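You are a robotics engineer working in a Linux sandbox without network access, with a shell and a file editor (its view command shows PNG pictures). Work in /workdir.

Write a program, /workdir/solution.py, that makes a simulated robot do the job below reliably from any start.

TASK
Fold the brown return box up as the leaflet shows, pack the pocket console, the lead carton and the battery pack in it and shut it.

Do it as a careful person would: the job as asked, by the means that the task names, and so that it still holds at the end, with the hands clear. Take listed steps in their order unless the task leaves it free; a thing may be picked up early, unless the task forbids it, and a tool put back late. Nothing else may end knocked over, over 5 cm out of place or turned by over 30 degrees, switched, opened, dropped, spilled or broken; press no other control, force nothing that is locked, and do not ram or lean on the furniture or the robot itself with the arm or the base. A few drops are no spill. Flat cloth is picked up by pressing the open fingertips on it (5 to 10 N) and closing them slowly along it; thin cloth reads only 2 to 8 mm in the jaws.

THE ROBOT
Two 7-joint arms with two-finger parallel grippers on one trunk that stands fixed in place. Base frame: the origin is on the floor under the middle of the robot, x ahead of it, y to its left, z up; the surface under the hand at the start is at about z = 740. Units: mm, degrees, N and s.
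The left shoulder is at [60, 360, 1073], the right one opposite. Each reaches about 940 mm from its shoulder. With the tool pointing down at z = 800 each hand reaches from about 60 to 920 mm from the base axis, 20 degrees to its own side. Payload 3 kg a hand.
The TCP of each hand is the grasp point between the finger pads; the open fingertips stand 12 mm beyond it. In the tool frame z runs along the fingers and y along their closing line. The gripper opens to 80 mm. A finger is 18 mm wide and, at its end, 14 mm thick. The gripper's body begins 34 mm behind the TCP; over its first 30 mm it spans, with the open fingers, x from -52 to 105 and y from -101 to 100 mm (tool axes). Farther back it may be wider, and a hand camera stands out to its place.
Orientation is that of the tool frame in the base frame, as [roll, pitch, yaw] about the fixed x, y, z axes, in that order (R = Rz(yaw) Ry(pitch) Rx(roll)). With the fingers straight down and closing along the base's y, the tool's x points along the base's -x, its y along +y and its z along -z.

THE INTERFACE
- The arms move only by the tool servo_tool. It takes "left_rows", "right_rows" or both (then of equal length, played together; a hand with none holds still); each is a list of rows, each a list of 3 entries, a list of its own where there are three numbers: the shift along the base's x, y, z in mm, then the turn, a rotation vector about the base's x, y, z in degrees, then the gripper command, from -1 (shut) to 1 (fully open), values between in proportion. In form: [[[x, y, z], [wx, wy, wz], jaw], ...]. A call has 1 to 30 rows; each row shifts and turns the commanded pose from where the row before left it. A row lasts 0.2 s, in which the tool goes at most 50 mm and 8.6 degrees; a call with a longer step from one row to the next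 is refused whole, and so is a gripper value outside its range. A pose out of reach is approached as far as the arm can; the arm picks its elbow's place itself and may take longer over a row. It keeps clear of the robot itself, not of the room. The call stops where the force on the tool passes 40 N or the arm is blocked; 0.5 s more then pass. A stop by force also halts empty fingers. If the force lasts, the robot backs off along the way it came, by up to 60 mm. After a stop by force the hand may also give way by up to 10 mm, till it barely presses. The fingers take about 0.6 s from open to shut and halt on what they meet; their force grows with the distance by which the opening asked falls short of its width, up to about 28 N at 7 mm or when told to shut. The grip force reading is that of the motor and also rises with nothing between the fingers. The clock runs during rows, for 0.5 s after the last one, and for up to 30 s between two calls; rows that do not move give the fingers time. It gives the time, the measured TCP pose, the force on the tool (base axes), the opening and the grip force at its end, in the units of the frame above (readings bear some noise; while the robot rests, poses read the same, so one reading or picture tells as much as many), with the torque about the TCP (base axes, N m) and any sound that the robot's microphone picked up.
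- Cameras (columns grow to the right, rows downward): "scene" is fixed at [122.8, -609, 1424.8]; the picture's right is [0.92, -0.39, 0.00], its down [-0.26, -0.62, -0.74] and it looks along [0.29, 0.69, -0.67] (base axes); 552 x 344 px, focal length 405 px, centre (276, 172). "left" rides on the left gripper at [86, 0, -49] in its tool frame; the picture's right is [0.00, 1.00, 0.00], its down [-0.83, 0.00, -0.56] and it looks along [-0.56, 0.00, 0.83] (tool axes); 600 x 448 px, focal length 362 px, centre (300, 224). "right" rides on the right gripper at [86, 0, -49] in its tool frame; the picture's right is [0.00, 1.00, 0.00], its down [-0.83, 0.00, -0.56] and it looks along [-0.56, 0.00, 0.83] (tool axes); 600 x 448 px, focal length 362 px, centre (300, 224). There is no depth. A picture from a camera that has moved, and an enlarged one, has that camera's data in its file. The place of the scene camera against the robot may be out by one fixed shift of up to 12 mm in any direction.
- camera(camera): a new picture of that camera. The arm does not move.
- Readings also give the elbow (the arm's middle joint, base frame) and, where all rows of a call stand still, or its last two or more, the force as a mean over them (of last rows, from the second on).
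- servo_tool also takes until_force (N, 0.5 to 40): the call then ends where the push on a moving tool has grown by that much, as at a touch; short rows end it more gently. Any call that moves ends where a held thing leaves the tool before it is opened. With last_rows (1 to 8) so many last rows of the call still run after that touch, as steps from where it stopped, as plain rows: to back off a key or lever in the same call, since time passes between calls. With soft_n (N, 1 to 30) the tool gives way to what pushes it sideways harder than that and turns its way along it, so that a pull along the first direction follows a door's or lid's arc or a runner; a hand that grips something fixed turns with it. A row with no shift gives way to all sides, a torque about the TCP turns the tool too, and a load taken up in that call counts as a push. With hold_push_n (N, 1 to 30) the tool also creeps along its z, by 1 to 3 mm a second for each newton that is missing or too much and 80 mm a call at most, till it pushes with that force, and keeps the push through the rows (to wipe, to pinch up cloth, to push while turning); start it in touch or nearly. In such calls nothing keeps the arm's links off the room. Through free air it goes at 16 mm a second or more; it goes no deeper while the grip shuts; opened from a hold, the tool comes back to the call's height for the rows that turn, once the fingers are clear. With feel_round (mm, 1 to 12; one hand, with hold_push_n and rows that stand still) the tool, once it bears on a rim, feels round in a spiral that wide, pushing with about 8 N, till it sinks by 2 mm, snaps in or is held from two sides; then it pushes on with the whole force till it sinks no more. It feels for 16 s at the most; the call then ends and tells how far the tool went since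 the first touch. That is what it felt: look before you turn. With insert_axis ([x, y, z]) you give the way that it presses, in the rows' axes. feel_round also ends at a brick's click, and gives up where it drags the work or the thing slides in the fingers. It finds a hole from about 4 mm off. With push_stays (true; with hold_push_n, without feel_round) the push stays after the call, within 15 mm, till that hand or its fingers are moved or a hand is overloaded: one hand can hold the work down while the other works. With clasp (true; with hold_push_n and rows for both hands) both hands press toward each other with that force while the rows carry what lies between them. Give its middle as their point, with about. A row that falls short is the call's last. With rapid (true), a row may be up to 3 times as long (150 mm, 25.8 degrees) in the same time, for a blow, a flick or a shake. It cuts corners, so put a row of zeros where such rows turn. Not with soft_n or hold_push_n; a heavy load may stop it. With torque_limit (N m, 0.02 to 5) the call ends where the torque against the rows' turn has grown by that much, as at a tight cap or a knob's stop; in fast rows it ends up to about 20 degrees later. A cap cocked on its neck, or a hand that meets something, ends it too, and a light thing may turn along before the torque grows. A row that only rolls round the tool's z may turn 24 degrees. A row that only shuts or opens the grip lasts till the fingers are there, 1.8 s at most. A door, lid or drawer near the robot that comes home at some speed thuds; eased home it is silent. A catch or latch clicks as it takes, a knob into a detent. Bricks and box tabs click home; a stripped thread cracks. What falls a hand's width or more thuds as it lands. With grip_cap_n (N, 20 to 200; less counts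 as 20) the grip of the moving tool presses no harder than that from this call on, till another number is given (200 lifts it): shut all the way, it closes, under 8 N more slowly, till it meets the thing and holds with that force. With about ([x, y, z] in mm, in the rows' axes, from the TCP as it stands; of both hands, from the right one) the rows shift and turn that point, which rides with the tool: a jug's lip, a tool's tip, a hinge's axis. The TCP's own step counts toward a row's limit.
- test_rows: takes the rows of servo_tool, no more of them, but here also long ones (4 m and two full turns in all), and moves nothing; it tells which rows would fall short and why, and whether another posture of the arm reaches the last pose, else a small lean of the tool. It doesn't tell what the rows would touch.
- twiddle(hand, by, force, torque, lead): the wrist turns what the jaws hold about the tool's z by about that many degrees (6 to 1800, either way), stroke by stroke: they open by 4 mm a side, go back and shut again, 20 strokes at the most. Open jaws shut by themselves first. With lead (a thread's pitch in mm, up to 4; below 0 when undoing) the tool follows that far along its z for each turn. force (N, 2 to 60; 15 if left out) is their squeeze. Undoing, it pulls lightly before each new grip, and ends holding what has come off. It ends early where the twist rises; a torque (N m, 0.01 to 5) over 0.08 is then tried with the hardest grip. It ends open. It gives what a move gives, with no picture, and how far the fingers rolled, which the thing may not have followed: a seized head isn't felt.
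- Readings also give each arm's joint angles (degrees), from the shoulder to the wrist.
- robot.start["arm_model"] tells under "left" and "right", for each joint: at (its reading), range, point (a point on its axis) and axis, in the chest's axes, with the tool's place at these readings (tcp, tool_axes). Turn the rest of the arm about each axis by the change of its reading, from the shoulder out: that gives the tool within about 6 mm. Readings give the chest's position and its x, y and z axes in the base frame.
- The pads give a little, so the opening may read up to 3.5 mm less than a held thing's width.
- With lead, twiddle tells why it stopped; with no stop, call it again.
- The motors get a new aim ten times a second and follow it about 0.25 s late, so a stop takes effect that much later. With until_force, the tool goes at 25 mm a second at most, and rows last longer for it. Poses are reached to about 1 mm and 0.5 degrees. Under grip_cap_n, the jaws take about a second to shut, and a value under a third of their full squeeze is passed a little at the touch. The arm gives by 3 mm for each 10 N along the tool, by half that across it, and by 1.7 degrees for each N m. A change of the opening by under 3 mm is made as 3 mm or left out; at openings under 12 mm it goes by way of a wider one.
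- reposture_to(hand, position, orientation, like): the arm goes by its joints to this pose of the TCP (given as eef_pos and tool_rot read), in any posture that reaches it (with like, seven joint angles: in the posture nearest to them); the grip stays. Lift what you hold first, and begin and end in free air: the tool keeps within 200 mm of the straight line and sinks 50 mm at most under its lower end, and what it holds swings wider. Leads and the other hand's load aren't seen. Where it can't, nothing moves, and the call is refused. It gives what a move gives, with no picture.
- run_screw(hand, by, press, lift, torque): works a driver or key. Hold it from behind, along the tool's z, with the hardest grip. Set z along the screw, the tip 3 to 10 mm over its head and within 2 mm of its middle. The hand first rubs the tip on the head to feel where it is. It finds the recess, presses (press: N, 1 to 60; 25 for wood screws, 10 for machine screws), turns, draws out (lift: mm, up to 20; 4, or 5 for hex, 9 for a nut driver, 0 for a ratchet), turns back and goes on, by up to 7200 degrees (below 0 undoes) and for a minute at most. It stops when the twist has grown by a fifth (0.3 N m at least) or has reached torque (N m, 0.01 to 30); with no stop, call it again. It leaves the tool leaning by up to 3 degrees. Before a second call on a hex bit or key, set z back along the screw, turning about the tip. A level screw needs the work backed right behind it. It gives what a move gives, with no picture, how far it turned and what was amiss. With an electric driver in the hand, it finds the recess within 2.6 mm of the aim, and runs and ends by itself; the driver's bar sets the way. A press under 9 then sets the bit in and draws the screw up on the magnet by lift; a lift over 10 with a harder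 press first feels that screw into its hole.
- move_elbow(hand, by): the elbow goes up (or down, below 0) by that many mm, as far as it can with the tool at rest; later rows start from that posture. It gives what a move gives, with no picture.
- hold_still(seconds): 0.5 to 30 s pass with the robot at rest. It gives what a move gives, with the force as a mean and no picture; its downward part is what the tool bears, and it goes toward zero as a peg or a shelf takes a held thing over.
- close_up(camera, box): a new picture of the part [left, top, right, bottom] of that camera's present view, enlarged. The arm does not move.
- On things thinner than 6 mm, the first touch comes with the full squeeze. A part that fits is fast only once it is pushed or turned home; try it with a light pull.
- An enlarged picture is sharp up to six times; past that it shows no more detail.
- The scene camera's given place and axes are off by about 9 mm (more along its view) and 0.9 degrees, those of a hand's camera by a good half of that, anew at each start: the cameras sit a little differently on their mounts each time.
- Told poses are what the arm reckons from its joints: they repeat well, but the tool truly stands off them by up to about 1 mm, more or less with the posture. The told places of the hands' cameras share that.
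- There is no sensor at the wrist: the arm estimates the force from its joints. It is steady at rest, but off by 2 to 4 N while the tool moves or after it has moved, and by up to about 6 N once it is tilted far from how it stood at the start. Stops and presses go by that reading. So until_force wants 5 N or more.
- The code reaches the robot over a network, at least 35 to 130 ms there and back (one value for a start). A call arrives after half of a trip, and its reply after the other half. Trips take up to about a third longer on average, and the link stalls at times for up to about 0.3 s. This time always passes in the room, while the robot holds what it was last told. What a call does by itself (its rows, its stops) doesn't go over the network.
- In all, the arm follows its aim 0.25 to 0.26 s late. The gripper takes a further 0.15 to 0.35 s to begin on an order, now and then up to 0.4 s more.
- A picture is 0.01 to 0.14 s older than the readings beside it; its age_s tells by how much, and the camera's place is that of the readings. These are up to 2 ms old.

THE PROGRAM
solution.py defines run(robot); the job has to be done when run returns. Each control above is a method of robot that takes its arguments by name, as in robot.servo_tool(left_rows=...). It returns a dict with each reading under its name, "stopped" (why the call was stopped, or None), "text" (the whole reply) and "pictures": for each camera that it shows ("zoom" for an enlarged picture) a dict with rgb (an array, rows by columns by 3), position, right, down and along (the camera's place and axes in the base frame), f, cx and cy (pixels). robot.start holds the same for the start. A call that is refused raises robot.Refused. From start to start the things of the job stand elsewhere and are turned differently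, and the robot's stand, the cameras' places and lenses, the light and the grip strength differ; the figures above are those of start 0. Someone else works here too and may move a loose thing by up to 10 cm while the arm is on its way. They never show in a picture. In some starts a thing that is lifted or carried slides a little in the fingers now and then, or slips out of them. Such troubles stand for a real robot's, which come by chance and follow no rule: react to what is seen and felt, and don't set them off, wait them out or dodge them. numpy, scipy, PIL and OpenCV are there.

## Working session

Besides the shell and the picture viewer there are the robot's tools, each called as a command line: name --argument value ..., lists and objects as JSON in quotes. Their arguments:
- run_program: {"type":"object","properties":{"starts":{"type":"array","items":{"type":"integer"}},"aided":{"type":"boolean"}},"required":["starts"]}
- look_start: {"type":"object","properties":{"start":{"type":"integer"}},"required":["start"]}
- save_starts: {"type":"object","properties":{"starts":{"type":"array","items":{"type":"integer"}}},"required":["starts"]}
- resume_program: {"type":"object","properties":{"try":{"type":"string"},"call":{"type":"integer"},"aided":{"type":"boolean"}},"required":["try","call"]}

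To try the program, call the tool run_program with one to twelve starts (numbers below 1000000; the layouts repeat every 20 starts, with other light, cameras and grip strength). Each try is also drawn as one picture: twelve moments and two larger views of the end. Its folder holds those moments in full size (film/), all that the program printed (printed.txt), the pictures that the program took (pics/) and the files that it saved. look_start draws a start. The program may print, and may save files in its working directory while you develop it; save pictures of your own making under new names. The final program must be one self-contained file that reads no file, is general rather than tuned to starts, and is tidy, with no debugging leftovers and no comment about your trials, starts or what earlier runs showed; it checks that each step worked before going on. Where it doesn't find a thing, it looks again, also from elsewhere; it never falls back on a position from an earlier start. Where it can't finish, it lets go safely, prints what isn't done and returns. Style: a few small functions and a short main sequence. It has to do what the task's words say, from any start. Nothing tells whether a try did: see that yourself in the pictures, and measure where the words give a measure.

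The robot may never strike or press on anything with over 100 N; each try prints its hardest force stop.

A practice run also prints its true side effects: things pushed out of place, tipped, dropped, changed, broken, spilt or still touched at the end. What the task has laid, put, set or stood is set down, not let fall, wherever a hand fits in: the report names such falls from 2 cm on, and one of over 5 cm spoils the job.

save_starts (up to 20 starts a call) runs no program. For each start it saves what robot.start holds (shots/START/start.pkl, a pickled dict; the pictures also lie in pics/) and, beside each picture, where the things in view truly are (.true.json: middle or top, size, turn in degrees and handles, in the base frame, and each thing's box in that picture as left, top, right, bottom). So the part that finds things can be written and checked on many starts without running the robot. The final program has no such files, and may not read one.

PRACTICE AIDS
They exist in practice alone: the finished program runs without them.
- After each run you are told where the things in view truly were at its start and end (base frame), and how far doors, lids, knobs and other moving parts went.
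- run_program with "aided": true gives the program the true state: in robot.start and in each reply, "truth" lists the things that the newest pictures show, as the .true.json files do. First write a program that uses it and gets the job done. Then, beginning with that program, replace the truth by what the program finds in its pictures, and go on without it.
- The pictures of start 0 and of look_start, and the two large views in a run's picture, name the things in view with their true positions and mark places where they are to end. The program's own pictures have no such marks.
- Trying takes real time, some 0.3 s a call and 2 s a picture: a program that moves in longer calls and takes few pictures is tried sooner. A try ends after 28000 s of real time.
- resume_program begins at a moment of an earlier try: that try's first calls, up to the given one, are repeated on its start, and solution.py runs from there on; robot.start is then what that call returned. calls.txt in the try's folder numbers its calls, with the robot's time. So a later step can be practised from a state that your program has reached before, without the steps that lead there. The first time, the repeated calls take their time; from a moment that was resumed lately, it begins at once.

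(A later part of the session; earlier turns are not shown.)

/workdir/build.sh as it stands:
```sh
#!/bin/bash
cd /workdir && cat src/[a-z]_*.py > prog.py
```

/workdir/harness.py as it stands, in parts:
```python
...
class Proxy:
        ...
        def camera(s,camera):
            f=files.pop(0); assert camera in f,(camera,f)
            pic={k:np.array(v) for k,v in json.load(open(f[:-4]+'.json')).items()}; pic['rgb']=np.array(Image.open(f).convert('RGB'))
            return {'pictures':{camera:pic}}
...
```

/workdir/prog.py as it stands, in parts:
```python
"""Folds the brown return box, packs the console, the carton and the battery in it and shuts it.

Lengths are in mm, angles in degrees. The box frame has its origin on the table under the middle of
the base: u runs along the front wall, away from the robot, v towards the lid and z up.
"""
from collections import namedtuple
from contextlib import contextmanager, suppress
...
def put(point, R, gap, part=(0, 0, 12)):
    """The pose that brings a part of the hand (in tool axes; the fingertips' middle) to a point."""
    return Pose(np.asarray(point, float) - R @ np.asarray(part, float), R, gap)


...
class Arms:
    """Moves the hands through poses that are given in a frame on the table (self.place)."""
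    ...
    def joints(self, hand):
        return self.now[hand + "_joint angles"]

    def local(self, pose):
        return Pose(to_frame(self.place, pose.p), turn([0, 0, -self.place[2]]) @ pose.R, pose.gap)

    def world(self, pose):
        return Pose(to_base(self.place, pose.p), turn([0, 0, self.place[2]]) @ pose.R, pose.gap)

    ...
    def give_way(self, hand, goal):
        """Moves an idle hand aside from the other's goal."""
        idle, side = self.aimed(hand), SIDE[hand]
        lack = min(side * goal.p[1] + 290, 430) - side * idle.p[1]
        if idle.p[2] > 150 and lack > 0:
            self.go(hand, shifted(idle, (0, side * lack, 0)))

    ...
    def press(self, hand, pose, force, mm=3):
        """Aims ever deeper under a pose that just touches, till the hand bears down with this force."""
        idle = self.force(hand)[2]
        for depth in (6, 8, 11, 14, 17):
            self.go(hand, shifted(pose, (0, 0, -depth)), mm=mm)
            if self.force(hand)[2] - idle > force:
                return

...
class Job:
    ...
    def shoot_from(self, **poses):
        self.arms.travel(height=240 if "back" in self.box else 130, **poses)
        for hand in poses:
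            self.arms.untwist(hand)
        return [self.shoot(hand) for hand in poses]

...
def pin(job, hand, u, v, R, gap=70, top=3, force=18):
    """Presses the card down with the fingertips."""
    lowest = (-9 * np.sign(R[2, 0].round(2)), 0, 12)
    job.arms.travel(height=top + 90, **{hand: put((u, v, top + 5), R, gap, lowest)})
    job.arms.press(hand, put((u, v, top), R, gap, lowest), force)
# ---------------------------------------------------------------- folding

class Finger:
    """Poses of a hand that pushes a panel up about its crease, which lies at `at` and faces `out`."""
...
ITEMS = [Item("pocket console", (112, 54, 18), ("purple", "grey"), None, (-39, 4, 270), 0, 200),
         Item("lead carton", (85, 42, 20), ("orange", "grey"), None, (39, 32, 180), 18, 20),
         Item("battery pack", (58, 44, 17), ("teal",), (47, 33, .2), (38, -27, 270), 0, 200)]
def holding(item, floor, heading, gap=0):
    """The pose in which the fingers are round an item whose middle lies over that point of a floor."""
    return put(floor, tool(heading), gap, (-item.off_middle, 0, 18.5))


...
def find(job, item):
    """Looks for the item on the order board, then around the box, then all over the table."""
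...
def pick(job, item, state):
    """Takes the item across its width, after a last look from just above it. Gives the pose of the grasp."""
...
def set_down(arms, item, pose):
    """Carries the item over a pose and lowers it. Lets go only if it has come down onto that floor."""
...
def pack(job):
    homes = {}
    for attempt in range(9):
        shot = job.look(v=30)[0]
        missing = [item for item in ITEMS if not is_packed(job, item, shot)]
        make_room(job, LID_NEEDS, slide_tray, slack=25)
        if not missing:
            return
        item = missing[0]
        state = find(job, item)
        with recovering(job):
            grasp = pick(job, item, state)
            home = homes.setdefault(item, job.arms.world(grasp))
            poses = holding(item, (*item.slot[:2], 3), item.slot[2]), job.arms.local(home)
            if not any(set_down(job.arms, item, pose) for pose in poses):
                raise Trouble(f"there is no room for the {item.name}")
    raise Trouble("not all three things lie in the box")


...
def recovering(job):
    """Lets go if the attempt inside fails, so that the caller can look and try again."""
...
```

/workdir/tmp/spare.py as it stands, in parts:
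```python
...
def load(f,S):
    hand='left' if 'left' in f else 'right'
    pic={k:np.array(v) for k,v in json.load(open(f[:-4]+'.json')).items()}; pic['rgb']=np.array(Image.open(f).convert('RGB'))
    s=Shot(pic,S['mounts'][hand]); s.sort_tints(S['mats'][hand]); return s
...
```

resume_program --try "136_start80" --call 385

```text
start 80: the program ran to its end; ended at 788 s after 2 calls; force stops 1, the hardest at 42 N; side effects: order handheld is still touched; picture: runs/138_start80/film.png
truly, at the start (base frame, mm): brown return box middle [416.0, 124.0, 741.0], turned -13.0 degrees; pocket console middle [365.0, -288.0, 757.0], turned -9.0 degrees; brown return box inside top [417.0, 126.0, 743.0], turned -13.0 degrees; lead carton middle [384.0, -200.0, 758.0], turned -16.0 degrees; battery pack middle [403.0, -117.0, 756.0], turned -6.0 degrees; brown return box right back ear middle [558.0, 196.0, 741.0], turned to 0.0 degrees (shut 90.0, open 0.0); box leaflet middle [769.0, 80.0, 873.0], turned -90.0 degrees; brown return box right lid wing middle [570.0, 297.0, 741.0], turned to 0.0 degrees (shut 90.0, open 0.0); brown return box right side middle [536.0, 97.0, 741.0], turned to 0.0 degrees (shut 90.0, open 0.0); brown return box back wall middle [439.0, 224.0, 741.0], turned to -0.0 degrees (shut 90.0, open 0.0); brown return box lid middle [460.0, 318.0, 741.0], turned to 0.0 degrees (shut 90.0, open 0.0); order board middle [382.0, -209.0, 744.0], turned -12.0 degrees; brown return box lid flap middle [481.0, 409.0, 741.0], turned to 0.0 degrees (shut 90.0, open 0.0); brown return box right front ear middle [513.0, -3.0, 741.0], turned to -0.0 degrees (shut 90.0, open 0.0); brown return box inner wall middle [381.0, -32.0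, 741.0], turned to -0.0 degrees (shut 90.0, open 0.0); brown return box left lid wing middle [352.0, 346.0, 741.0], turned to 0.0 degrees (shut 90.0, open 0.0)
truly, at the end (base frame, mm): brown return box middle [449.0, 153.0, 741.0], turned 6.0 degrees; pocket console middle [365.0, -286.0, 757.0], turned -9.0 degrees; brown return box inside top [449.0, 155.0, 743.0], turned 6.0 degrees; lead carton middle [384.0, -200.0, 758.0], turned -16.0 degrees; battery pack middle [403.0, -117.0, 756.0], turned -6.0 degrees; order board middle [382.0, -209.0, 744.0], turned -12.0 degrees; brown return box lid flap middle [426.0, 372.0, 894.0], turned to 34.5 degrees (shut 90.0, open 0.0); brown return box lid middle [431.0, 321.0, 820.0], turned to 17.1 degrees (shut 90.0, open 0.0); brown return box left lid wing middle [342.0, 299.0, 836.0], turned to 92.3 degrees (shut 90.0, open 0.0); brown return box right lid wing middle [524.0, 318.0, 836.0], turned to 89.2 degrees (shut 90.0, open 0.0); brown return box back wall middle [439.0, 251.0, 755.0], turned to 30.5 degrees (shut 90.0, open 0.0); brown return box left back ear middle [373.0, 221.0, 767.0], turned to 84.0 degrees (shut 90.0, open 0.0); brown return box right back ear middle [509.0, 236.0, 767.0], turned to 84.0 degrees (shut 90.0, open 0.0); red power lead middle [577.0, -574.0, 743.0]; brown return box front wall middle [457.0, 76.0, 767.0], turned to 89.4 degrees (shut 90.0, open 0.0); brown return box wall top middle [457.0, 80.0, 792.0], turned to 91.0 degrees (shut 90.0, open 0.0)
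truly, parts that move: brown return box right back ear turns from 90 (shut) to 0 (open) degrees: 0 at the start, -55.3 to 143.7 on the way, 84 at the end; brown return box right lid wing turns from 90 (shut) to 0 (open) degrees: 0 at the start, 0 to 157.4 on the way, 89.2 at the end; brown return box right side turns from 90 (shut) to 0 (open) degrees: 0 at the start, 0 to 154.7 on the way, 89.3 at the end; brown return box back wall turns from 90 (shut) to 0 (open) degrees: -0 at the start, -1.7 to 30.5 on the way, 30.5 at the end; brown return box lid turns from 90 (shut) to 0 (open) degrees: 0 at the start, -0.5 to 64.5 on the way, 17.1 at the end; brown return box lid flap turns from 90 (shut) to 0 (open) degrees: 0 at the start, -50.7 to 115 on the way, 34.5 at the end; brown return box right front ear turns from 90 (shut) to 0 (open) degrees: -0 at the start, -58.7 to 144.6 on the way, 89.6 at the end; brown return box inner wall turns from 90 (shut) to 0 (open) degrees: -0 at the start, -0 to 112.2 on the way, 88.2 at the end
time_s: 787.9
left_eef_pos: [413.8, 444.0, 1025.5]
left_tool_rot: [-179.9, -24.0, -174.0]
left_force: [0.4, -1.3, -1.1]
left_ft_torque: [0.07, 0.19, 0.12]
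left_opening: 0.0
left_finger_force: 17.6
left_joint angles: [-5.3, -14.1, -6.5, 138.5, -3.7, 79.5, -3.8]
left_elbow: [62.0, 369.9, 1399.0]
right_eef_pos: [365.8, -285.0, 766.6]
right_tool_rot: [-179.8, -0.1, 170.4]
right_force: [1.7, -0.5, 0.5]
right_ft_torque: [0.13, 0.11, 0.06]
right_opening: 53.6
right_finger_force: 22.1
right_joint angles: [19.8, 14.2, 1.0, 166.7, 26.0, -0.9, 4.3]
right_elbow: [207.9, -304.9, 1358.9]
left joints allow a turn about the tool's z of: [210.0, -120.0]
chest position: [-0.1, 0.2, 1073.0]
chest axes: [[1.0, 0.0, 0.0], [0.0, 1.0, -0.0001], [0.0, 0.0001, 1.0]]
stops so far: 2, the hardest at 42 N
stopped None
right_eef_pos [365.8, -285.0, 766.6]
right_tool_rot [-179.8, -0.1, 170.4]
right_joint angles [19.8, 14.2, 1.0, 166.7, 26.0, -0.9, 4.3]
right_elbow [207.9, -304.9, 1358.9]
right_force [1.7, -0.5, 0.5]
right_opening 53.6
left_eef_pos [413.8, 444.0, 1025.5]
left_joint angles [-5.3, -14.1, -6.5, 138.5, -3.7, 79.5, -3.8]
left_elbow [62.0, 369.9, 1399.0]
```

```bash
cd /workdir && cp prog.py solution.py && ls runs | tail -2
```

```text
137_start80
138_start80
```

```bash
cd /workdir && cmp prog.py solution.py && echo same; python3 - <<'E'
import pickle
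s=pickle.load(open('runs/137_start80/job0.pkl','rb'))['start']
m=s['arm_model']['right']
print(m['range']); print(m['at']); print(m['point']); print(m['axis']); print(m['tcp'])
E
python3 - <<'E'
import json
for l in open('/workdir/runs/137_start80/joints.txt'):
    n,name,w,L,R,EL,ER=json.loads(l)
    if 358<=n<=372 or 376<=n<=385: print(n,name,w[-40:],R)
E
```

```text
same
[[-164.0, 164.0], [-99.0, 99.0], [-164.0, 164.0], [6.0, 174.0], [-164.0, 164.0], [-33.0, 179.0], [-209.0, 119.0]]
[9.52, -17.08, 8.66, 137.63, 2.92, 59.22, 16.27]
[[60.0, -360.0, 0.0], [60.0, -360.0, 0.0], [-31.6, -375.3, 302.1], [43.3, -350.2, 326.0], [399.4, -241.7, 200.8], [399.4, -241.7, 200.8], [484.0, -217.0, 94.0]]
[[0.0, 0.0, 1.0], [-0.1654, 0.9862, 0.0], [-0.2897, -0.0486, 0.9559], [-0.3055, 0.9512, -0.0442], [0.8253, 0.2413, -0.5105], [-0.2809, 0.9597, -0.0004], [0.0015, 0.0, -1.0]]
[484.2, -217.0, -6.0]
359 servo_tool <pack:1131/find:1077> [7.0, -40.2, 10.0, 160.6, 8.8, 73.5, 4.3]
361 servo_tool <pack:1133/pick:1093> [-2.7, -2.5, 17.1, 171.0, 4.0, 11.2, 19.6]
363 servo_tool <pack:1133/pick:1095> [2.5, 8.2, 5.5, 168.9, -18.9, 3.1, 36.6]
364 servo_tool <pack:1133/pick:1096> [10.4, 14.3, -2.9, 167.1, -22.2, -1.5, 39.4]
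365 servo_tool <pack:1133/pick:1098> [10.1, 14.1, -2.7, 167.2, -22.2, -1.4, 39.3]
366 servo_tool enexpr>:1136/set_down:1105/give_way:270> [10.0, 14.2, -2.7, 167.1, -22.2, -1.4, 39.3]
367 servo_tool <pack:1136/<genexpr>:1136/set_down:1105> [27.0, 34.3, 29.7, 111.4, -25.3, 40.7, -23.7]
368 move_elbow expr>:1136/set_down:1105/lift_elbow:278> [35.9, 31.9, 20.3, 111.9, -17.4, 39.0, -29.0]
369 servo_tool <pack:1136/<genexpr>:1136/set_down:1108> [38.3, 42.1, 16.8, 109.1, -21.3, 31.8, -26.7]
370 servo_tool <pack:1136/<genexpr>:1136/set_down:1111> [38.3, 42.1, 16.8, 109.1, -21.3, 31.8, -26.7]
371 servo_tool <pack:1136/<genexpr>:1136/set_down:1112> [35.9, 34.4, 20.0, 111.5, -18.4, 37.1, -28.5]
372 servo_tool <pack:1125/look:534> [15.7, -4.7, 20.0, 140.1, 17.2, 39.1, -67.1]
376 servo_tool <pack:1131/find:1077> [2.7, -41.1, 14.3, 160.7, 11.2, 74.0, 2.0]
378 servo_tool <pack:1133/pick:1093> [-7.7, 2.0, 34.8, 164.9, -5.3, 13.4, 48.3]
380 servo_tool <pack:1133/pick:1095> [1.0, 12.1, 19.8, 162.0, -29.6, 7.9, 66.3]
381 servo_tool <pack:1133/pick:1096> [7.2, 17.1, 11.4, 159.7, -39.8, 4.9, 74.4]
382 servo_tool <pack:1133/pick:1098> [7.1, 17.0, 11.5, 159.7, -39.7, 4.9, 74.3]
383 servo_tool enexpr>:1136/set_down:1105/give_way:270> [7.1, 17.0, 11.5, 159.7, -39.7, 4.9, 74.3]
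384 servo_tool <pack:1136/<genexpr>:1136/set_down:1105> [24.3, 44.7, 33.8, 95.8, -31.0, 49.2, 65.3]
385 move_elbow expr>:1136/set_down:1105/lift_elbow:278> [39.0, 40.0, 16.2, 96.6, -14.4, 45.6, 55.9]
```

```bash
cd /workdir && cat > tmp/peek2.py <<'E'
import sys; sys.path.insert(0,'/workdir')
import pickle, numpy as np, prog
from prog import *
def run(robot):
    s=pickle.load(open('/workdir/runs/137_start80/job0.pkl','rb'))['start']
    class P:
        start={**s,**robot.start}; Refused=robot.Refused
        def __getattr__(self,n):
            def f(**k):
                r=getattr(robot,n)(**k)
                rows=k.get('right_rows')
                print(n,rows and len(rows),rows and np.round([rw[0]+rw[1] for rw in rows[:4]]).tolist(),r['stopped'],r['right_eef_pos'],r['right_force'],r['right_joint angles'],r['right_opening'])
                return r
            return f
    arms=Arms(P()); arms.place=np.array([449,153,6.])
    arms.aim['right']=arms.aim['right']._replace(gap=0)
    item=ITEMS[0]
    try: print(set_down(arms,item,holding(item,(*item.slot[:2],3),item.slot[2])))
    except Trouble as e: print(e)
    robot.camera(camera='scene'); robot.camera(camera='right')
E
cp tmp/peek2.py solution.py
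```

```text
(no output)
```

resume_program --try "136_start80" --call 385

```text
start 80: the program ran to its end; ended at 802 s after 7 calls; force stops 0; side effects: none; picture: runs/139_start80/film.png
truly, at the start (base frame, mm): brown return box middle [416.0, 124.0, 741.0], turned -13.0 degrees; pocket console middle [365.0, -288.0, 757.0], turned -9.0 degrees; brown return box inside top [417.0, 126.0, 743.0], turned -13.0 degrees; lead carton middle [384.0, -200.0, 758.0], turned -16.0 degrees; battery pack middle [403.0, -117.0, 756.0], turned -6.0 degrees; brown return box right back ear middle [558.0, 196.0, 741.0], turned to 0.0 degrees (shut 90.0, open 0.0); box leaflet middle [769.0, 80.0, 873.0], turned -90.0 degrees; brown return box right lid wing middle [570.0, 297.0, 741.0], turned to 0.0 degrees (shut 90.0, open 0.0); brown return box right side middle [536.0, 97.0, 741.0], turned to 0.0 degrees (shut 90.0, open 0.0); brown return box back wall middle [439.0, 224.0, 741.0], turned to -0.0 degrees (shut 90.0, open 0.0); brown return box lid middle [460.0, 318.0, 741.0], turned to 0.0 degrees (shut 90.0, open 0.0); order board middle [382.0, -209.0, 744.0], turned -12.0 degrees; brown return box lid flap middle [481.0, 409.0, 741.0], turned to 0.0 degrees (shut 90.0, open 0.0); brown return box right front ear middle [513.0, -3.0, 741.0], turned to -0.0 degrees (shut 90.0, open 0.0); brown return box inner wall middle [381.0, -32.0, 741.0], turned to -0.0 degrees (shut 90.0, open 0.0); brown return box left lid wing middle [352.0, 346.0, 741.0], turned to 0.0 degrees (shut 90.0, open 0.0)
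truly, at the end (base frame, mm): brown return box middle [449.0, 153.0, 741.0], turned 6.0 degrees; pocket console middle [411.0, 152.0, 752.0], turned 96.0 degrees; brown return box inside top [449.0, 155.0, 743.0], turned 6.0 degrees; battery pack middle [403.0, -117.0, 756.0], turned -6.0 degrees; brown return box left side middle [353.0, 143.0, 767.0], turned to 89.3 degrees (shut 90.0, open 0.0); brown return box wall top middle [457.0, 80.0, 792.0], turned to 91.0 degrees (shut 90.0, open 0.0); brown return box left back ear middle [373.0, 221.0, 767.0], turned to 84.0 degrees (shut 90.0, open 0.0); brown return box left front ear middle [390.0, 73.0, 767.0], turned to 89.6 degrees (shut 90.0, open 0.0); brown return box inner wall middle [456.0, 84.0, 767.0], turned to 88.2 degrees (shut 90.0, open 0.0); brown return box front wall middle [457.0, 76.0, 767.0], turned to 89.4 degrees (shut 90.0, open 0.0); brown return box back wall middle [439.0, 251.0, 755.0], turned to 30.5 degrees (shut 90.0, open 0.0); brown return box right back ear middle [509.0, 236.0, 767.0], turned to 84.0 degrees (shut 90.0, open 0.0); brown return box right side middle [545.0, 163.0, 767.0], turned to 89.3 degrees (shut 90.0, open 0.0); brown return box lid flap middle [426.0, 372.0, 894.0], turned to 34.5 degrees (shut 90.0, open 0.0); brown return box left lid wing middle [342.0, 299.0, 836.0], turned to 92.3 degrees (shut 90.0, open 0.0); brown return box lid middle [431.0, 321.0, 820.0], turned to 17.1 degrees (shut 90.0, open 0.0)
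truly, parts that move: brown return box right back ear turns from 90 (shut) to 0 (open) degrees: 0 at the start, 0 to 84 on the way, 84 at the end; brown return box right lid wing turns from 90 (shut) to 0 (open) degrees: 0 at the start, 0 to 89.2 on the way, 89.2 at the end; brown return box right side turns from 90 (shut) to 0 (open) degrees: 0 at the start, 0 to 89.3 on the way, 89.3 at the end; brown return box back wall turns from 90 (shut) to 0 (open) degrees: -0 at the start, -0 to 30.5 on the way, 30.5 at the end; brown return box lid turns from 90 (shut) to 0 (open) degrees: 0 at the start, 0 to 17.1 on the way, 17.1 at the end; brown return box lid flap turns from 90 (shut) to 0 (open) degrees: 0 at the start, 0 to 34.5 on the way, 34.5 at the end; brown return box right front ear turns from 90 (shut) to 0 (open) degrees: -0 at the start, -0 to -0 on the way, -0 at the end; brown return box inner wall turns from 90 (shut) to 0 (open) degrees: -0 at the start, -0 to 88.2 on the way, 88.2 at the end
servo_tool None None None [365.9, -285.1, 766.4] [0.2, 0.2, 2.2] [19.9, 14.3, 0.9, 166.7, 26.0, -0.8, 4.4] 53.6
servo_tool 24 [[0.0, 0.0, 39.0, 0.0, 0.0, 0.0], [0.0, 0.0, 39.0, 0.0, 0.0, 0.0], [6.0, 16.0, 0.0, 0.0, 0.0, 8.0], [6.0, 16.0, 0.0, 0.0, 0.0, 8.0]] None [409.7, 152.6, 844.6] [1.8, -0.4, -1.8] [59.5, 30.5, -4.0, 111.5, 3.6, 38.3, -42.7] 53.6
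servo_tool 18 [[0.0, 0.0, -5.0, 0.0, -0.0, -0.0], [0.0, 0.0, -5.0, 0.0, -0.0, -0.0], [0.0, 0.0, -5.0, 0.0, -0.0, -0.0], [0.0, 0.0, -5.0, 0.0, -0.0, -0.0]] stopped in row 18 (right hand): the force on the tool changed by as much as was asked; the commanded pose now lies on the row's line, as far along as the tool got [410.6, 153.0, 768.1] [0.1, -0.8, 0.2] [58.5, 39.9, -2.8, 109.4, 3.4, 30.7, -42.5] 53.6
servo_tool 1 [[0.0, 0.0, 0.0, 0.0, 0.0, 0.0]] None [410.6, 153.0, 768.1] [0.1, -0.9, 0.3] [58.5, 39.9, -2.8, 109.4, 3.4, 30.7, -42.5] 59.6
servo_tool 5 [[0.0, 0.0, 11.0, 0.0, 0.0, 0.0], [0.0, 0.0, 11.0, 0.0, 0.0, 0.0], [0.0, 0.0, 11.0, 0.0, 0.0, 0.0], [0.0, 0.0, 11.0, 0.0, 0.0, 0.0]] None [410.4, 152.3, 824.3] [2.3, -0.8, -0.4] [58.4, 32.8, -2.8, 111.4, 2.5, 35.7, -41.9] 59.6
True
```

```bash
cd /workdir && cp prog.py solution.py && ls runs | tail -1
```

```text
139_start80
```

```bash
cd /workdir && cat > tmp/peek3.py <<'E'
import numpy as np
def run(robot):
    def show(tag,r): print(tag,(r['stopped'] or '')[:70],r['right_eef_pos'],r['right_tool_rot'],r['right_force'],r['right_joint angles'],r['right_opening'],r['right_finger_force'],r['left_eef_pos'])
    for k in range(3):
        show('in ',robot.servo_tool(left_rows=[[[4,-37,0],[0,0,0],-1]]*7))
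        show('out',robot.servo_tool(left_rows=[[[-4,37,0],[0,0,0],-1]]*7))
    for k in range(3):
        show('open',robot.servo_tool(right_rows=[[[0,0,0],[0,0,0],.8]]))
        show('in ',robot.servo_tool(left_rows=[[[4,-37,0],[0,0,0],-1]]*7))
        show('shut',robot.servo_tool(right_rows=[[[0,0,0],[0,0,0],-1]],grip_cap_n=200))
        show('out',robot.servo_tool(left_rows=[[[-4,37,0],[0,0,0],-1]]*7))
E
cp tmp/peek3.py solution.py
```

```text
(no output)
```

resume_program --try "136_start80" --call 385

```text
start 80: the program ran to its end; ended at 828 s after 18 calls; force stops 0; side effects: order handheld is still touched; picture: runs/140_start80/film.png
truly, at the start (base frame, mm): brown return box middle [416.0, 124.0, 741.0], turned -13.0 degrees; pocket console middle [365.0, -288.0, 757.0], turned -9.0 degrees; brown return box inside top [417.0, 126.0, 743.0], turned -13.0 degrees; lead carton middle [384.0, -200.0, 758.0], turned -16.0 degrees; battery pack middle [403.0, -117.0, 756.0], turned -6.0 degrees; brown return box right back ear middle [558.0, 196.0, 741.0], turned to 0.0 degrees (shut 90.0, open 0.0); box leaflet middle [769.0, 80.0, 873.0], turned -90.0 degrees; brown return box right lid wing middle [570.0, 297.0, 741.0], turned to 0.0 degrees (shut 90.0, open 0.0); brown return box right side middle [536.0, 97.0, 741.0], turned to 0.0 degrees (shut 90.0, open 0.0); brown return box back wall middle [439.0, 224.0, 741.0], turned to -0.0 degrees (shut 90.0, open 0.0); brown return box lid middle [460.0, 318.0, 741.0], turned to 0.0 degrees (shut 90.0, open 0.0); order board middle [382.0, -209.0, 744.0], turned -12.0 degrees; brown return box lid flap middle [481.0, 409.0, 741.0], turned to 0.0 degrees (shut 90.0, open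 0.0); brown return box right front ear middle [513.0, -3.0, 741.0], turned to -0.0 degrees (shut 90.0, open 0.0); brown return box inner wall middle [381.0, -32.0, 741.0], turned to -0.0 degrees (shut 90.0, open 0.0); brown return box left lid wing middle [352.0, 346.0, 741.0], turned to 0.0 degrees (shut 90.0, open 0.0)
truly, at the end (base frame, mm): brown return box middle [449.0, 153.0, 741.0], turned 6.0 degrees; pocket console middle [365.0, -285.0, 757.0], turned -9.0 degrees; brown return box inside top [449.0, 155.0, 743.0], turned 6.0 degrees; lead carton middle [384.0, -200.0, 758.0], turned -16.0 degrees; battery pack middle [403.0, -117.0, 756.0], turned -6.0 degrees; order board middle [382.0, -209.0, 744.0], turned -12.0 degrees; brown return box lid flap middle [426.0, 372.0, 894.0], turned to 34.5 degrees (shut 90.0, open 0.0); brown return box lid middle [431.0, 321.0, 820.0], turned to 17.1 degrees (shut 90.0, open 0.0); brown return box left lid wing middle [342.0, 299.0, 836.0], turned to 92.3 degrees (shut 90.0, open 0.0); brown return box right lid wing middle [524.0, 318.0, 836.0], turned to 89.2 degrees (shut 90.0, open 0.0); brown return box back wall middle [439.0, 251.0, 755.0], turned to 30.5 degrees (shut 90.0, open 0.0); brown return box left back ear middle [373.0, 221.0, 767.0], turned to 84.0 degrees (shut 90.0, open 0.0); brown return box right back ear middle [509.0, 236.0, 767.0], turned to 84.0 degrees (shut 90.0, open 0.0); red power lead middle [577.0, -574.0, 743.0]; brown return box left front ear middle [390.0, 73.0, 767.0], turned to 89.6 degrees (shut 90.0, open 0.0); brown return box front wall middle [457.0, 76.0, 767.0], turned to 89.4 degrees (shut 90.0, open 0.0)
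truly, parts that move: brown return box right back ear turns from 90 (shut) to 0 (open) degrees: 0 at the start, 0 to 84 on the way, 84 at the end; brown return box right lid wing turns from 90 (shut) to 0 (open) degrees: 0 at the start, 0 to 89.2 on the way, 89.2 at the end; brown return box right side turns from 90 (shut) to 0 (open) degrees: 0 at the start, 0 to 0 on the way, 0 at the end; brown return box back wall turns from 90 (shut) to 0 (open) degrees: -0 at the start, -0 to 30.5 on the way, 30.5 at the end; brown return box lid turns from 90 (shut) to 0 (open) degrees: 0 at the start, 0 to 17.1 on the way, 17.1 at the end; brown return box lid flap turns from 90 (shut) to 0 (open) degrees: 0 at the start, 0 to 34.5 on the way, 34.5 at the end; brown return box right front ear turns from 90 (shut) to 0 (open) degrees: -0 at the start, -0 to -0 on the way, -0 at the end; brown return box inner wall turns from 90 (shut) to 0 (open) degrees: -0 at the start, -0 to 88.2 on the way, 88.2 at the end
4] [0.1, 0.3, -0.3] [19.8, 14.2, 1.0, 166.7, 26.0, -0.8, 4.3] 53.6 21.7 [441.0, 186.8, 1025.5]
out  [366.0, -284.9, 766.4] [-179.8, 0.0, 170.4] [1.5, -1.7, 3.0] [19.9, 14.3, 1.0, 166.7, 26.0, -0.9, 4.4] 53.6 22.0 [413.1, 444.9, 1025.5]
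in   [365.7, -284.8, 766.4] [-179.8, 0.0, 170.4] [1.9, -0.5, 0.9] [19.9, 14.3, 1.0, 166.7, 26.0, -0.9, 4.4] 53.6 22.2 [440.8, 184.8, 1025.8]
out  [365.9, -284.8, 766.5] [-179.8, 0.0, 170.4] [0.8, 0.0, 0.1] [19.9, 14.3, 0.9, 166.7, 26.0, -0.9, 4.4] 53.6 22.0 [413.3, 443.6, 1025.5]
in   [366.0, -284.9, 766.8] [-179.8, 0.0, 170.4] [1.5, -0.3, 0.4] [19.9, 14.2, 1.0, 166.7, 26.0, -0.9, 4.4] 53.6 21.8 [440.8, 186.8, 1025.5]
out  [365.7, -284.8, 766.5] [-179.8, -0.1, 170.4] [0.4, -0.9, 0.4] [19.8, 14.2, 1.1, 166.7, 26.0, -0.8, 4.3] 53.6 21.6 [413.8, 444.2, 1025.3]
open  [365.8, -285.0, 766.4] [-179.8, -0.1, 170.4] [1.7, -0.6, 0.9] [19.8, 14.3, 1.0, 166.7, 26.0, -0.9, 4.4] 71.8 0.0 [413.8, 444.3, 1025.3]
in   [365.8, -285.0, 766.4] [-179.8, -0.1, 170.4] [2.0, 0.0, 0.8] [19.8, 14.3, 1.0, 166.7, 26.0, -0.9, 4.4] 71.8 0.1 [441.1, 186.8, 1025.7]
shut  [365.8, -284.9, 766.4] [-179.8, -0.1, 170.4] [1.3, 0.1, 2.1] [19.7, 14.3, 1.1, 166.7, 26.0, -0.9, 4.3] 53.6 22.0 [441.0, 186.7, 1025.8]
out  [365.6, -284.9, 766.3] [-179.8, 0.0, 170.4] [-1.4, -2.1, 5.0] [19.6, 14.3, 1.2, 166.7, 26.0, -1.0, 4.3] 53.8 21.7 [414.0, 444.1, 1025.9]
open  [365.7, -284.9, 766.4] [-179.8, -0.1, 170.4] [1.4, -1.6, 0.0] [19.6, 14.3, 1.2, 166.7, 26.0, -0.9, 4.3] 71.8 0.1 [414.2, 444.0, 1025.8]
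in   [365.7, -284.9, 766.4] [-179.8, -0.1, 170.4] [0.8, -1.0, 1.3] [19.6, 14.3, 1.2, 166.7, 26.0, -0.9, 4.3] 71.8 0.1 [441.5, 186.3, 1025.5]
shut  [365.7, -284.9, 766.5] [-179.9, -0.1, 170.4] [2.3, -1.5, 0.4] [19.4, 14.2, 1.4, 166.7, 26.1, -0.9, 4.3] 53.6 21.5 [441.4, 186.3, 1025.4]
out  [365.6, -285.0, 766.3] [-179.9, -0.1, 170.4] [0.1, 0.1, 2.7] [19.5, 14.3, 1.3, 166.7, 26.0, -0.9, 4.3] 53.8 21.6 [413.3, 443.9, 1025.2]
open  [365.5, -284.9, 766.5] [-179.9, 0.0, 170.4] [1.5, -0.7, 0.0] [19.4, 14.2, 1.4, 166.8, 26.1, -1.0, 4.3] 71.8 0.1 [413.2, 444.1, 1025.2]
in   [365.6, -285.0, 766.5] [-179.9, 0.0, 170.4] [1.3, -0.7, -0.6] [19.4, 14.2, 1.4, 166.8, 26.1, -1.0, 4.3] 71.8 0.2 [441.2, 187.0, 1025.2]
shut  [365.5, -284.9, 766.5] [-179.9, -0.1, 170.4] [1.6, -0.4, 0.0] [19.2, 14.2, 1.6, 166.8, 26.1, -0.9, 4.2] 53.6 22.2 [441.2, 186.9, 1025.2]
out  [365.4, -284.9, 766.5] [-179.9, -0.1, 170.4] [1.3, -1.8, 1.1] [19.2, 14.2, 1.6, 166.8, 26.1, -1.0, 4.2] 53.6 22.2 [413.6, 444.3, 1025.4]
```

```bash
cd /workdir && cp prog.py solution.py && ls runs | tail -1
```

```text
140_start80
```

```bash
cd /workdir && grep -l "blocked" runs/1[23]*/log.txt runs/1[0-3]*/printed.txt 2>/dev/null | tr '\n' ' '; grep -h "blocked" runs/1[23]*/log.txt | cut -c1-200 | head; python3 - <<'E'
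import json
for l in open('/workdir/runs/137_start80/joints.txt'):
    n,name,w,L,R,EL,ER=json.loads(l)
    if 249<=n<=272: print(n,name[:5],w[-34:],[round(x) for x in L],[round(x) for x in R],[round(x) for x in EL],[round(x) for x in ER])
E
sed -n 249,268p runs/137_start80/calls.txt | sed 's/servo_tool//' | tr '\n' ';'
```

```text
runs/106_start37/printed.txt runs/136_start80/printed.txt 250 servo <pin:681/give_way:270> [0, -13, -1, 138, 1, 79, 2] [26, 11, 24, 124, 4, 37, -40] [68, 362, 1399] [167, -269, 1368]
251 servo <pin:681> [-6, 22, 1, 144, 54, 24, 37] [27, 11, 24, 124, 4, 37, -40] [255, 380, 1334] [167, -269, 1368]
252 servo <pin:682> [-7, 23, 2, 143, 56, 24, 35] [27, 11, 24, 124, 4, 37, -40] [260, 382, 1330] [167, -269, 1368]
253 servo <pry_up:722/catch_edge:709> [-7, 23, 2, 143, 56, 24, 35] [59, 55, 16, 85, -16, 33, -14] [260, 382, 1330] [196, -86, 1188]
254 servo 722/catch_edge:710/touch_down:702> [-7, 23, 2, 143, 56, 24, 35] [60, 56, 15, 84, -16, 32, -14] [260, 382, 1330] [196, -84, 1181]
255 servo 722/catch_edge:710/touch_down:703> [-7, 23, 2, 143, 56, 24, 35] [60, 57, 15, 84, -16, 32, -14] [260, 382, 1330] [197, -82, 1178]
256 servo <pry_up:722/catch_edge:711> [-7, 23, 2, 143, 56, 24, 35] [60, 57, 15, 83, -16, 32, -14] [260, 382, 1330] [198, -83, 1177]
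257 servo <pry_up:722/catch_edge:714> [-7, 23, 2, 143, 56, 24, 35] [59, 58, 16, 82, -16, 33, -15] [260, 382, 1330] [200, -83, 1174]
258 servo <pry_up:722/catch_edge:714> [-7, 23, 2, 143, 56, 24, 35] [59, 58, 15, 82, -16, 33, -14] [260, 382, 1330] [200, -83, 1175]
259 servo <pry_up:723> [-7, 24, 2, 143, 56, 24, 35] [58, 56, 16, 83, -15, 35, -15] [260, 382, 1330] [202, -89, 1186]
260 servo <pry_up:724> [-7, 24, 2, 143, 56, 24, 35] [60, 54, 16, 86, -16, 33, -13] [260, 382, 1330] [194, -89, 1196]
261 servo <pry_up:725/touch_down:702> [-7, 24, 2, 143, 56, 24, 35] [60, 56, 15, 85, -16, 32, -13] [260, 382, 1330] [195, -84, 1183]
262 servo <pry_up:725/touch_down:703> [-7, 24, 2, 143, 56, 24, 35] [60, 57, 15, 84, -16, 32, -13] [260, 382, 1330] [196, -83, 1179]
263 servo <pry_up:726> [-7, 24, 2, 143, 56, 24, 35] [57, 56, 16, 81, -15, 37, -17] [260, 382, 1330] [208, -92, 1187]
264 servo <pry_up:727> [-7, 24, 2, 143, 56, 24, 35] [59, 52, 16, 87, -16, 34, -13] [260, 382, 1330] [194, -93, 1206]
265 servo <look:534> [-3, -4, -15, 131, -7, 76, -11] [29, 10, 21, 124, 5, 38, -42] [119, 385, 1393] [159, -271, 1371]
266 servo <look:534> [6, -13, -3, 138, 2, 79, 6] [29, 11, 21, 124, 5, 37, -42] [69, 364, 1399] [163, -269, 1369]
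269 servo <give_way:270> [6, -13, -3, 138, 2, 79, 6] [28, 10, 21, 125, 5, 37, -43] [69, 364, 1399] [161, -272, 1371]
270 servo <> [-1, 14, -9, 135, 46, 47, 48] [29, 10, 21, 125, 5, 37, -43] [215, 377, 1360] [161, -271, 1371]
271 servo <> [-1, 14, -9, 136, 46, 47, 48] [29, 10, 21, 125, 5, 37, -43] [213, 377, 1361] [161, -271, 1371]
272 servo <pin:681> [-1, 14, -9, 136, 46, 47, 48] [47, 41, 18, 102, 65, 13, 82] [213, 377, 1361] [222, -149, 1262]
249 517.0 s camera;250 518.4 s ;251 523.9 s ;252 525.3 s ;253 528.8 s ;254 529.6 s ;255 531.1 s ;256 532.1 s ;257 533.4 s ;258 534.4 s ;259 538.1 s ;260 539.3 s ;261 540.2 s ;262 541.8 s ;263 545.9 s ;264 547.2 s ;265 552.2 s ;266 554.1 s ;267 554.2 s camera;268 554.3 s camera;
```

```bash
cd /workdir && cat tmp/ed.py && python3 - <<'E'
import sys; sys.path.insert(0,'tmp')
from ed import sub
import glob
print(glob.glob('src/*'))
def s(a,b):
    fs=[f for f in glob.glob('src/[a-z]_*.py') if a in open(f).read()]
    assert len(fs)==1,(a,fs)
    t=open(fs[0]).read(); assert t.count(a)==1
    open(fs[0],'w').write(t.replace(a,b))
s('height=240 if "back" in self.box else 130','height=240 if self.box.get("back", 0) > 15 else 130')
s('if idle.p[2] > 150 and lack > 0:','if idle.p[2] > 150 and lack > 1:')
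s('''        state = find(job, item)
        with recovering(job):
            grasp = pick(job, item, state)
            home = homes.setdefault(item, job.arms.world(grasp))
            poses = holding(item, (*item.slot[:2], 3), item.slot[2]), job.arms.local(home)
            if not any(set_down(job.arms, item, pose) for pose in poses):
''','''        state, slot = find(job, item), holding(item, (*item.slot[:2], 3), item.slot[2])
        with recovering(job):
            job.arms.give_way("left", slot)
            grasp = pick(job, item, state)
            home = homes.setdefault(item, job.arms.world(grasp))
            if not any(set_down(job.arms, item, pose) for pose in (slot, job.arms.local(home))):
''')
s('''    job.arms.press(hand, put((u, v, top), R, gap, lowest), force)
''','''    job.arms.press(hand, put((u, v, top), R, gap, lowest), force)


''')
s('''shuts it.

Lengths''','''shuts it.

The folds follow the leaflet's order. Card springs back, so each crease is bent past its place and held.
The wings are folded with the lid laid back on the table; the lid is then raised again.

Lengths''')
E
./build.sh && diff prog.py tmp/final_136.py; python3 -m pyflakes prog.py 2>/dev/null; grep -n -B3 "^# -------" prog.py | grep -v "^--" | head -50
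```

```text
def sub(p,a,b,n=1):
    p='/workdir/src/'+p if not p.startswith('/') and '/' not in p and p[1]=='_' else p
    s=open(p).read(); assert s.count(a)>=1,(p,a); open(p,'w').write(s.replace(a,b) if n==0 else s.replace(a,b,n))
['src/d_job.py', 'src/b_arms.py', 'src/a_geometry.py', 'src/f_packing.py', 'src/c_seeing.py', 'src/e_folding.py', 'src/g_main.py']
3,5d2
< The folds follow the leaflet's order. Card springs back, so each crease is bent past its place and held.
< The wings are folded with the lid laid back on the table; the lid is then raised again.
< 
272c269
<         if idle.p[2] > 150 and lack > 1:
---
>         if idle.p[2] > 150 and lack > 0:
509c506
<         self.arms.travel(height=240 if self.box.get("back", 0) > 15 else 130, **poses)
---
>         self.arms.travel(height=240 if "back" in self.box else 130, **poses)
686,687d682
< 
< 
1136c1131
<         state, slot = find(job, item), holding(item, (*item.slot[:2], 3), item.slot[2])
---
>         state = find(job, item)
1138d1132
<             job.arms.give_way("left", slot)
1141c1135,1136
<             if not any(set_down(job.arms, item, pose) for pose in (slot, job.arms.local(home))):
---
>             poses = holding(item, (*item.slot[:2], 3), item.slot[2]), job.arms.local(home)
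>             if not any(set_down(job.arms, item, pose) for pose in poses):
26-    """A step did not work."""
27-
28-
29:# ---------------------------------------------------------------- geometry
76-                     for z in zs], float)
77-
78-
79:# ---------------------------------------------------------------- the box
131-    return solids
132-
133-
134:# ---------------------------------------------------------------- the arms
315-        self.note(self.robot.hold_still(seconds=seconds))
316-
317-
318:# ---------------------------------------------------------------- seeing
490-    return dict(zip(PLACE, place)), score
491-
492-
493:# ---------------------------------------------------------------- knowing where things are
588-        return sample(self.room[kind], (np.asarray(points)[..., :2] - GRID[0, 0]) / CELL)
589-
590-
591:# ---------------------------------------------------------------- making room to work
685-    job.arms.press(hand, put((u, v, top), R, gap, lowest), force)
686-
687-
688:# ---------------------------------------------------------------- folding
1032-    raise Trouble("the lid does not stay up")
1033-
1034-
1035:# ---------------------------------------------------------------- packing
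1143-    raise Trouble("not all three things lie in the box")
1144-
1145-
1146:# ---------------------------------------------------------------- shutting
1242-    raise Trouble("the lid does not stay shut")
1243-
1244-
1245:# ---------------------------------------------------------------- the job
```

```bash
cd /workdir && cp prog.py solution.py && cp prog.py tmp/final_141.py
```

```text
(no output)
```

run_program --starts '[81,82,83,84,85,86,87,88,89,90]'

```text
start 81: the program ran to its end; ended at 1019 s after 478 calls; force stops 1, the hardest at 40 N; side effects: none; picture: runs/141_start81/film.png
truly, at the start (base frame, mm): brown return box middle [436.0, 37.0, 741.0], turned 3.0 degrees; pocket console middle [572.0, -422.0, 757.0], turned -9.0 degrees; brown return box inside top [436.0, 38.0, 743.0], turned 3.0 degrees; lead carton middle [591.0, -334.0, 758.0], turned -16.0 degrees; battery pack middle [608.0, -250.0, 756.0], turned -6.0 degrees; brown return box right side middle [558.0, 43.0, 741.0], turned to 0.0 degrees (shut 90.0, open 0.0); brown return box right back ear middle [553.0, 145.0, 741.0], turned to 0.0 degrees (shut 90.0, open 0.0); brown return box back wall middle [431.0, 139.0, 741.0], turned to -0.0 degrees (shut 90.0, open 0.0); brown return box right front ear middle [563.0, -59.0, 741.0], turned to -0.0 degrees (shut 90.0, open 0.0); brown return box front wall middle [441.0, -66.0, 741.0], turned to -0.0 degrees (shut 90.0, open 0.0); brown return box right lid wing middle [537.0, 245.0, 741.0], turned to 0.0 degrees (shut 90.0, open 0.0); order board middle [588.0, -343.0, 744.0], turned -12.0 degrees; brown return box wall top middle [443.0, -94.0, 741.0], turned to -0.0 degrees (shut 90.0, open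 0.0); brown return box lid middle [426.0, 236.0, 741.0], turned to 0.0 degrees (shut 90.0, open 0.0); brown return box left side middle [314.0, 30.0, 741.0], turned to -0.0 degrees (shut 90.0, open 0.0); brown return box inner wall middle [444.0, -123.0, 741.0], turned to -0.0 degrees (shut 90.0, open 0.0)
truly, at the end (base frame, mm): brown return box middle [429.0, 24.0, 741.0], turned 6.0 degrees; brown return box inside top [429.0, 25.0, 743.0], turned 6.0 degrees; brown return box wall top middle [438.0, -50.0, 793.0], turned to 86.2 degrees (shut 90.0, open 0.0); brown return box lid middle [429.0, 31.0, 790.0], turned to 94.1 degrees (shut 90.0, open 0.0); brown return box front wall middle [438.0, -53.0, 767.0], turned to 89.4 degrees (shut 90.0, open 0.0); brown return box inner wall middle [437.0, -46.0, 768.0], turned to 93.0 degrees (shut 90.0, open 0.0); brown return box lid flap middle [437.0, -41.0, 767.0], turned to 85.6 degrees (shut 90.0, open 0.0); brown return box back wall middle [421.0, 101.0, 767.0], turned to 87.6 degrees (shut 90.0, open 0.0); brown return box left lid wing middle [338.0, 18.0, 771.0], turned to 91.7 degrees (shut 90.0, open 0.0); brown return box right lid wing middle [521.0, 38.0, 771.0], turned to 89.3 degrees (shut 90.0, open 0.0); brown return box left side middle [333.0, 13.0, 767.0], turned to 89.6 degrees (shut 90.0, open 0.0); brown return box right side middle [526.0, 34.0, 767.0], turned to 89.6 degrees (shut 90.0, open 0.0); order board middle [588.0, -343.0, 744.0], turned -12.0 degrees
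truly, parts that move: brown return box right side turns from 90 (shut) to 0 (open) degrees: 0 at the start, 0 to 154.5 on the way, 89.6 at the end; brown return box right back ear turns from 90 (shut) to 0 (open) degrees: 0 at the start, -55.6 to 145.1 on the way, 89.6 at the end; brown return box back wall turns from 90 (shut) to 0 (open) degrees: -0 at the start, -1.6 to 90.5 on the way, 87.6 at the end; brown return box right front ear turns from 90 (shut) to 0 (open) degrees: -0 at the start, -58.1 to 144.9 on the way, 89.6 at the end; brown return box front wall turns from 90 (shut) to 0 (open) degrees: -0 at the start, -0.2 to 90.5 on the way, 89.4 at the end; brown return box right lid wing turns from 90 (shut) to 0 (open) degrees: 0 at the start, 0 to 159.6 on the way, 89.3 at the end; brown return box wall top turns from 90 (shut) to 0 (open) degrees: -0 at the start, -0.2 to 91.2 on the way, 86.2 at the end; brown return box lid turns from 90 (shut) to 0 (open) degrees: 0 at the start, -0.5 to 94.1 on the way, 94.1 at the end
The box is folded, packed and shut.

start 82: the program ran to its end; ended at 1065 s after 512 calls; force stops 0; side effects: none; picture: runs/141_start82/film.png
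truly, at the start (base frame, mm): brown return box middle [587.0, 222.0, 741.0], turned 57.0 degrees; pocket console middle [600.0, -65.0, 757.0], turned 177.0 degrees; brown return box inside top [586.0, 223.0, 743.0], turned 57.0 degrees; lead carton middle [591.0, -154.0, 758.0], turned 170.0 degrees; battery pack middle [582.0, -239.0, 756.0], turned 180.0 degrees; brown return box right side middle [654.0, 324.0, 741.0], turned to -0.0 degrees (shut 90.0, open 0.0); brown return box front wall middle [673.0, 166.0, 741.0], turned to -0.0 degrees (shut 90.0, open 0.0); brown return box back wall middle [502.0, 278.0, 741.0], turned to -0.0 degrees (shut 90.0, open 0.0); order board middle [592.0, -145.0, 744.0], turned 174.0 degrees; brown return box wall top middle [697.0, 150.0, 741.0], turned to -0.0 degrees (shut 90.0, open 0.0); brown return box right front ear middle [740.0, 268.0, 741.0], turned to -0.0 degrees (shut 90.0, open 0.0); brown return box right back ear middle [569.0, 380.0, 741.0], turned to 0.0 degrees (shut 90.0, open 0.0); brown return box left side middle [520.0, 120.0, 741.0], turned to 0.0 degrees (shut 90.0, open 0.0); brown return box inner wall middle [721.0, 135.0, 741.0], turned to 0.0 degrees (shut 90.0, open 0.0); brown return box left front ear middle [606.0, 64.0, 741.0], turned to -0.0 degrees (shut 90.0, open 0.0); brown return box left back ear middle [435.0, 176.0, 741.0], turned to 0.0 degrees (shut 90.0, open 0.0)
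truly, at the end (base frame, mm): brown return box middle [479.0, 139.0, 741.0], turned 6.0 degrees; brown return box inside top [479.0, 140.0, 743.0], turned 6.0 degrees; brown return box wall top middle [487.0, 65.0, 793.0], turned to 88.0 degrees (shut 90.0, open 0.0); brown return box lid middle [478.0, 146.0, 791.0], turned to 93.7 degrees (shut 90.0, open 0.0); brown return box front wall middle [487.0, 62.0, 767.0], turned to 89.4 degrees (shut 90.0, open 0.0); brown return box inner wall middle [486.0, 69.0, 768.0], turned to 91.2 degrees (shut 90.0, open 0.0); brown return box lid flap middle [486.0, 74.0, 768.0], turned to 86.0 degrees (shut 90.0, open 0.0); order board middle [592.0, -145.0, 744.0], turned 174.0 degrees; brown return box back wall middle [471.0, 216.0, 767.0], turned to 87.6 degrees (shut 90.0, open 0.0); brown return box left lid wing middle [388.0, 133.0, 771.0], turned to 93.4 degrees (shut 90.0, open 0.0); brown return box right lid wing middle [570.0, 152.0, 771.0], turned to 89.2 degrees (shut 90.0, open 0.0); brown return box left side middle [383.0, 129.0, 767.0], turned to 89.5 degrees (shut 90.0, open 0.0); brown return box right side middle [575.0, 149.0, 767.0], turned to 89.5 degrees (shut 90.0, open 0.0); yellow cloth middle [849.0, -213.0, 766.0], its own corners [[850.0, -231.0, 741.0], [841.0, -108.0, 741.0], [827.0, -293.0, 755.0], [870.0, -327.0, 741.0]], 20% lying open
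truly, parts that move: brown return box right side turns from 90 (shut) to 0 (open) degrees: -0 at the start, -0 to 153.9 on the way, 89.5 at the end; brown return box front wall turns from 90 (shut) to 0 (open) degrees: -0 at the start, -0.1 to 90.6 on the way, 89.4 at the end; brown return box back wall turns from 90 (shut) to 0 (open) degrees: -0 at the start, -1.7 to 90.5 on the way, 87.6 at the end; brown return box wall top turns from 90 (shut) to 0 (open) degrees: -0 at the start, -0.1 to 93.1 on the way, 88 at the end; brown return box right front ear turns from 90 (shut) to 0 (open) degrees: -0 at the start, -55.6 to 144.7 on the way, 89.6 at the end; brown return box right back ear turns from 90 (shut) to 0 (open) degrees: 0 at the start, -55.6 to 144.7 on the way, 89.5 at the end; brown return box left side turns from 90 (shut) to 0 (open) degrees: 0 at the start, 0 to 147.3 on the way, 89.5 at the end; brown return box inner wall turns from 90 (shut) to 0 (open) degrees: 0 at the start, 0 to 109.3 on the way, 91.2 at the end
The box is folded, packed and shut.

start 83: the program ran to its end; ended at 966 s after 471 calls; force stops 0; side effects: none; picture: runs/141_start83/film.png
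truly, at the start (base frame, mm): brown return box middle [619.0, 244.0, 741.0], turned 4.0 degrees; pocket console middle [619.0, -87.0, 757.0], turned -141.0 degrees; brown return box inside top [619.0, 246.0, 743.0], turned 4.0 degrees; lead carton middle [671.0, -160.0, 758.0], turned -148.0 degrees; battery pack middle [721.0, -229.0, 756.0], turned -138.0 degrees; brown return box back wall middle [613.0, 346.0, 741.0], turned to -0.0 degrees (shut 90.0, open 0.0); brown return box lid middle [607.0, 443.0, 741.0], turned to 0.0 degrees (shut 90.0, open 0.0); brown return box left back ear middle [491.0, 338.0, 741.0], turned to 0.0 degrees (shut 90.0, open 0.0); brown return box left lid wing middle [495.0, 439.0, 741.0], turned to 0.0 degrees (shut 90.0, open 0.0); order board middle [665.0, -151.0, 744.0], turned -144.0 degrees; brown return box right back ear middle [735.0, 354.0, 741.0], turned to 0.0 degrees (shut 90.0, open 0.0); brown return box left side middle [497.0, 236.0, 741.0], turned to 0.0 degrees (shut 90.0, open 0.0); brown return box right lid wing middle [718.0, 453.0, 741.0], turned to 0.0 degrees (shut 90.0, open 0.0); brown return box right side middle [741.0, 252.0, 741.0], turned to 0.0 degrees (shut 90.0, open 0.0); brown return box lid flap middle [601.0, 535.0, 741.0], turned to 0.0 degrees (shut 90.0, open 0.0); brown return box front wall middle [626.0, 142.0, 741.0], turned to -0.0 degrees (shut 90.0, open 0.0)
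truly, at the end (base frame, mm): brown return box middle [576.0, 85.0, 741.0], turned 5.0 degrees; brown return box inside top [575.0, 87.0, 743.0], turned 5.0 degrees; brown return box wall top middle [582.0, 12.0, 793.0], turned to 82.0 degrees (shut 90.0, open 0.0); brown return box lid middle [575.0, 92.0, 790.0], turned to 94.0 degrees (shut 90.0, open 0.0); order board middle [665.0, -151.0, 744.0], turned -144.0 degrees; brown return box front wall middle [582.0, 9.0, 767.0], turned to 89.5 degrees (shut 90.0, open 0.0); brown return box inner wall middle [582.0, 16.0, 768.0], turned to 97.1 degrees (shut 90.0, open 0.0); brown return box lid flap middle [581.0, 20.0, 767.0], turned to 85.7 degrees (shut 90.0, open 0.0); brown return box back wall middle [569.0, 163.0, 767.0], turned to 87.6 degrees (shut 90.0, open 0.0); brown return box left lid wing middle [484.0, 82.0, 771.0], turned to 92.5 degrees (shut 90.0, open 0.0); brown return box left side middle [479.0, 77.0, 767.0], turned to 89.5 degrees (shut 90.0, open 0.0); brown return box right side middle [672.0, 94.0, 767.0], turned to 89.5 degrees (shut 90.0, open 0.0); yellow cloth middle [949.0, -213.0, 766.0], its own corners [[950.0, -231.0, 741.0], [941.0, -108.0, 741.0], [927.0, -293.0, 755.0], [970.0, -327.0, 741.0]], 20% lying open
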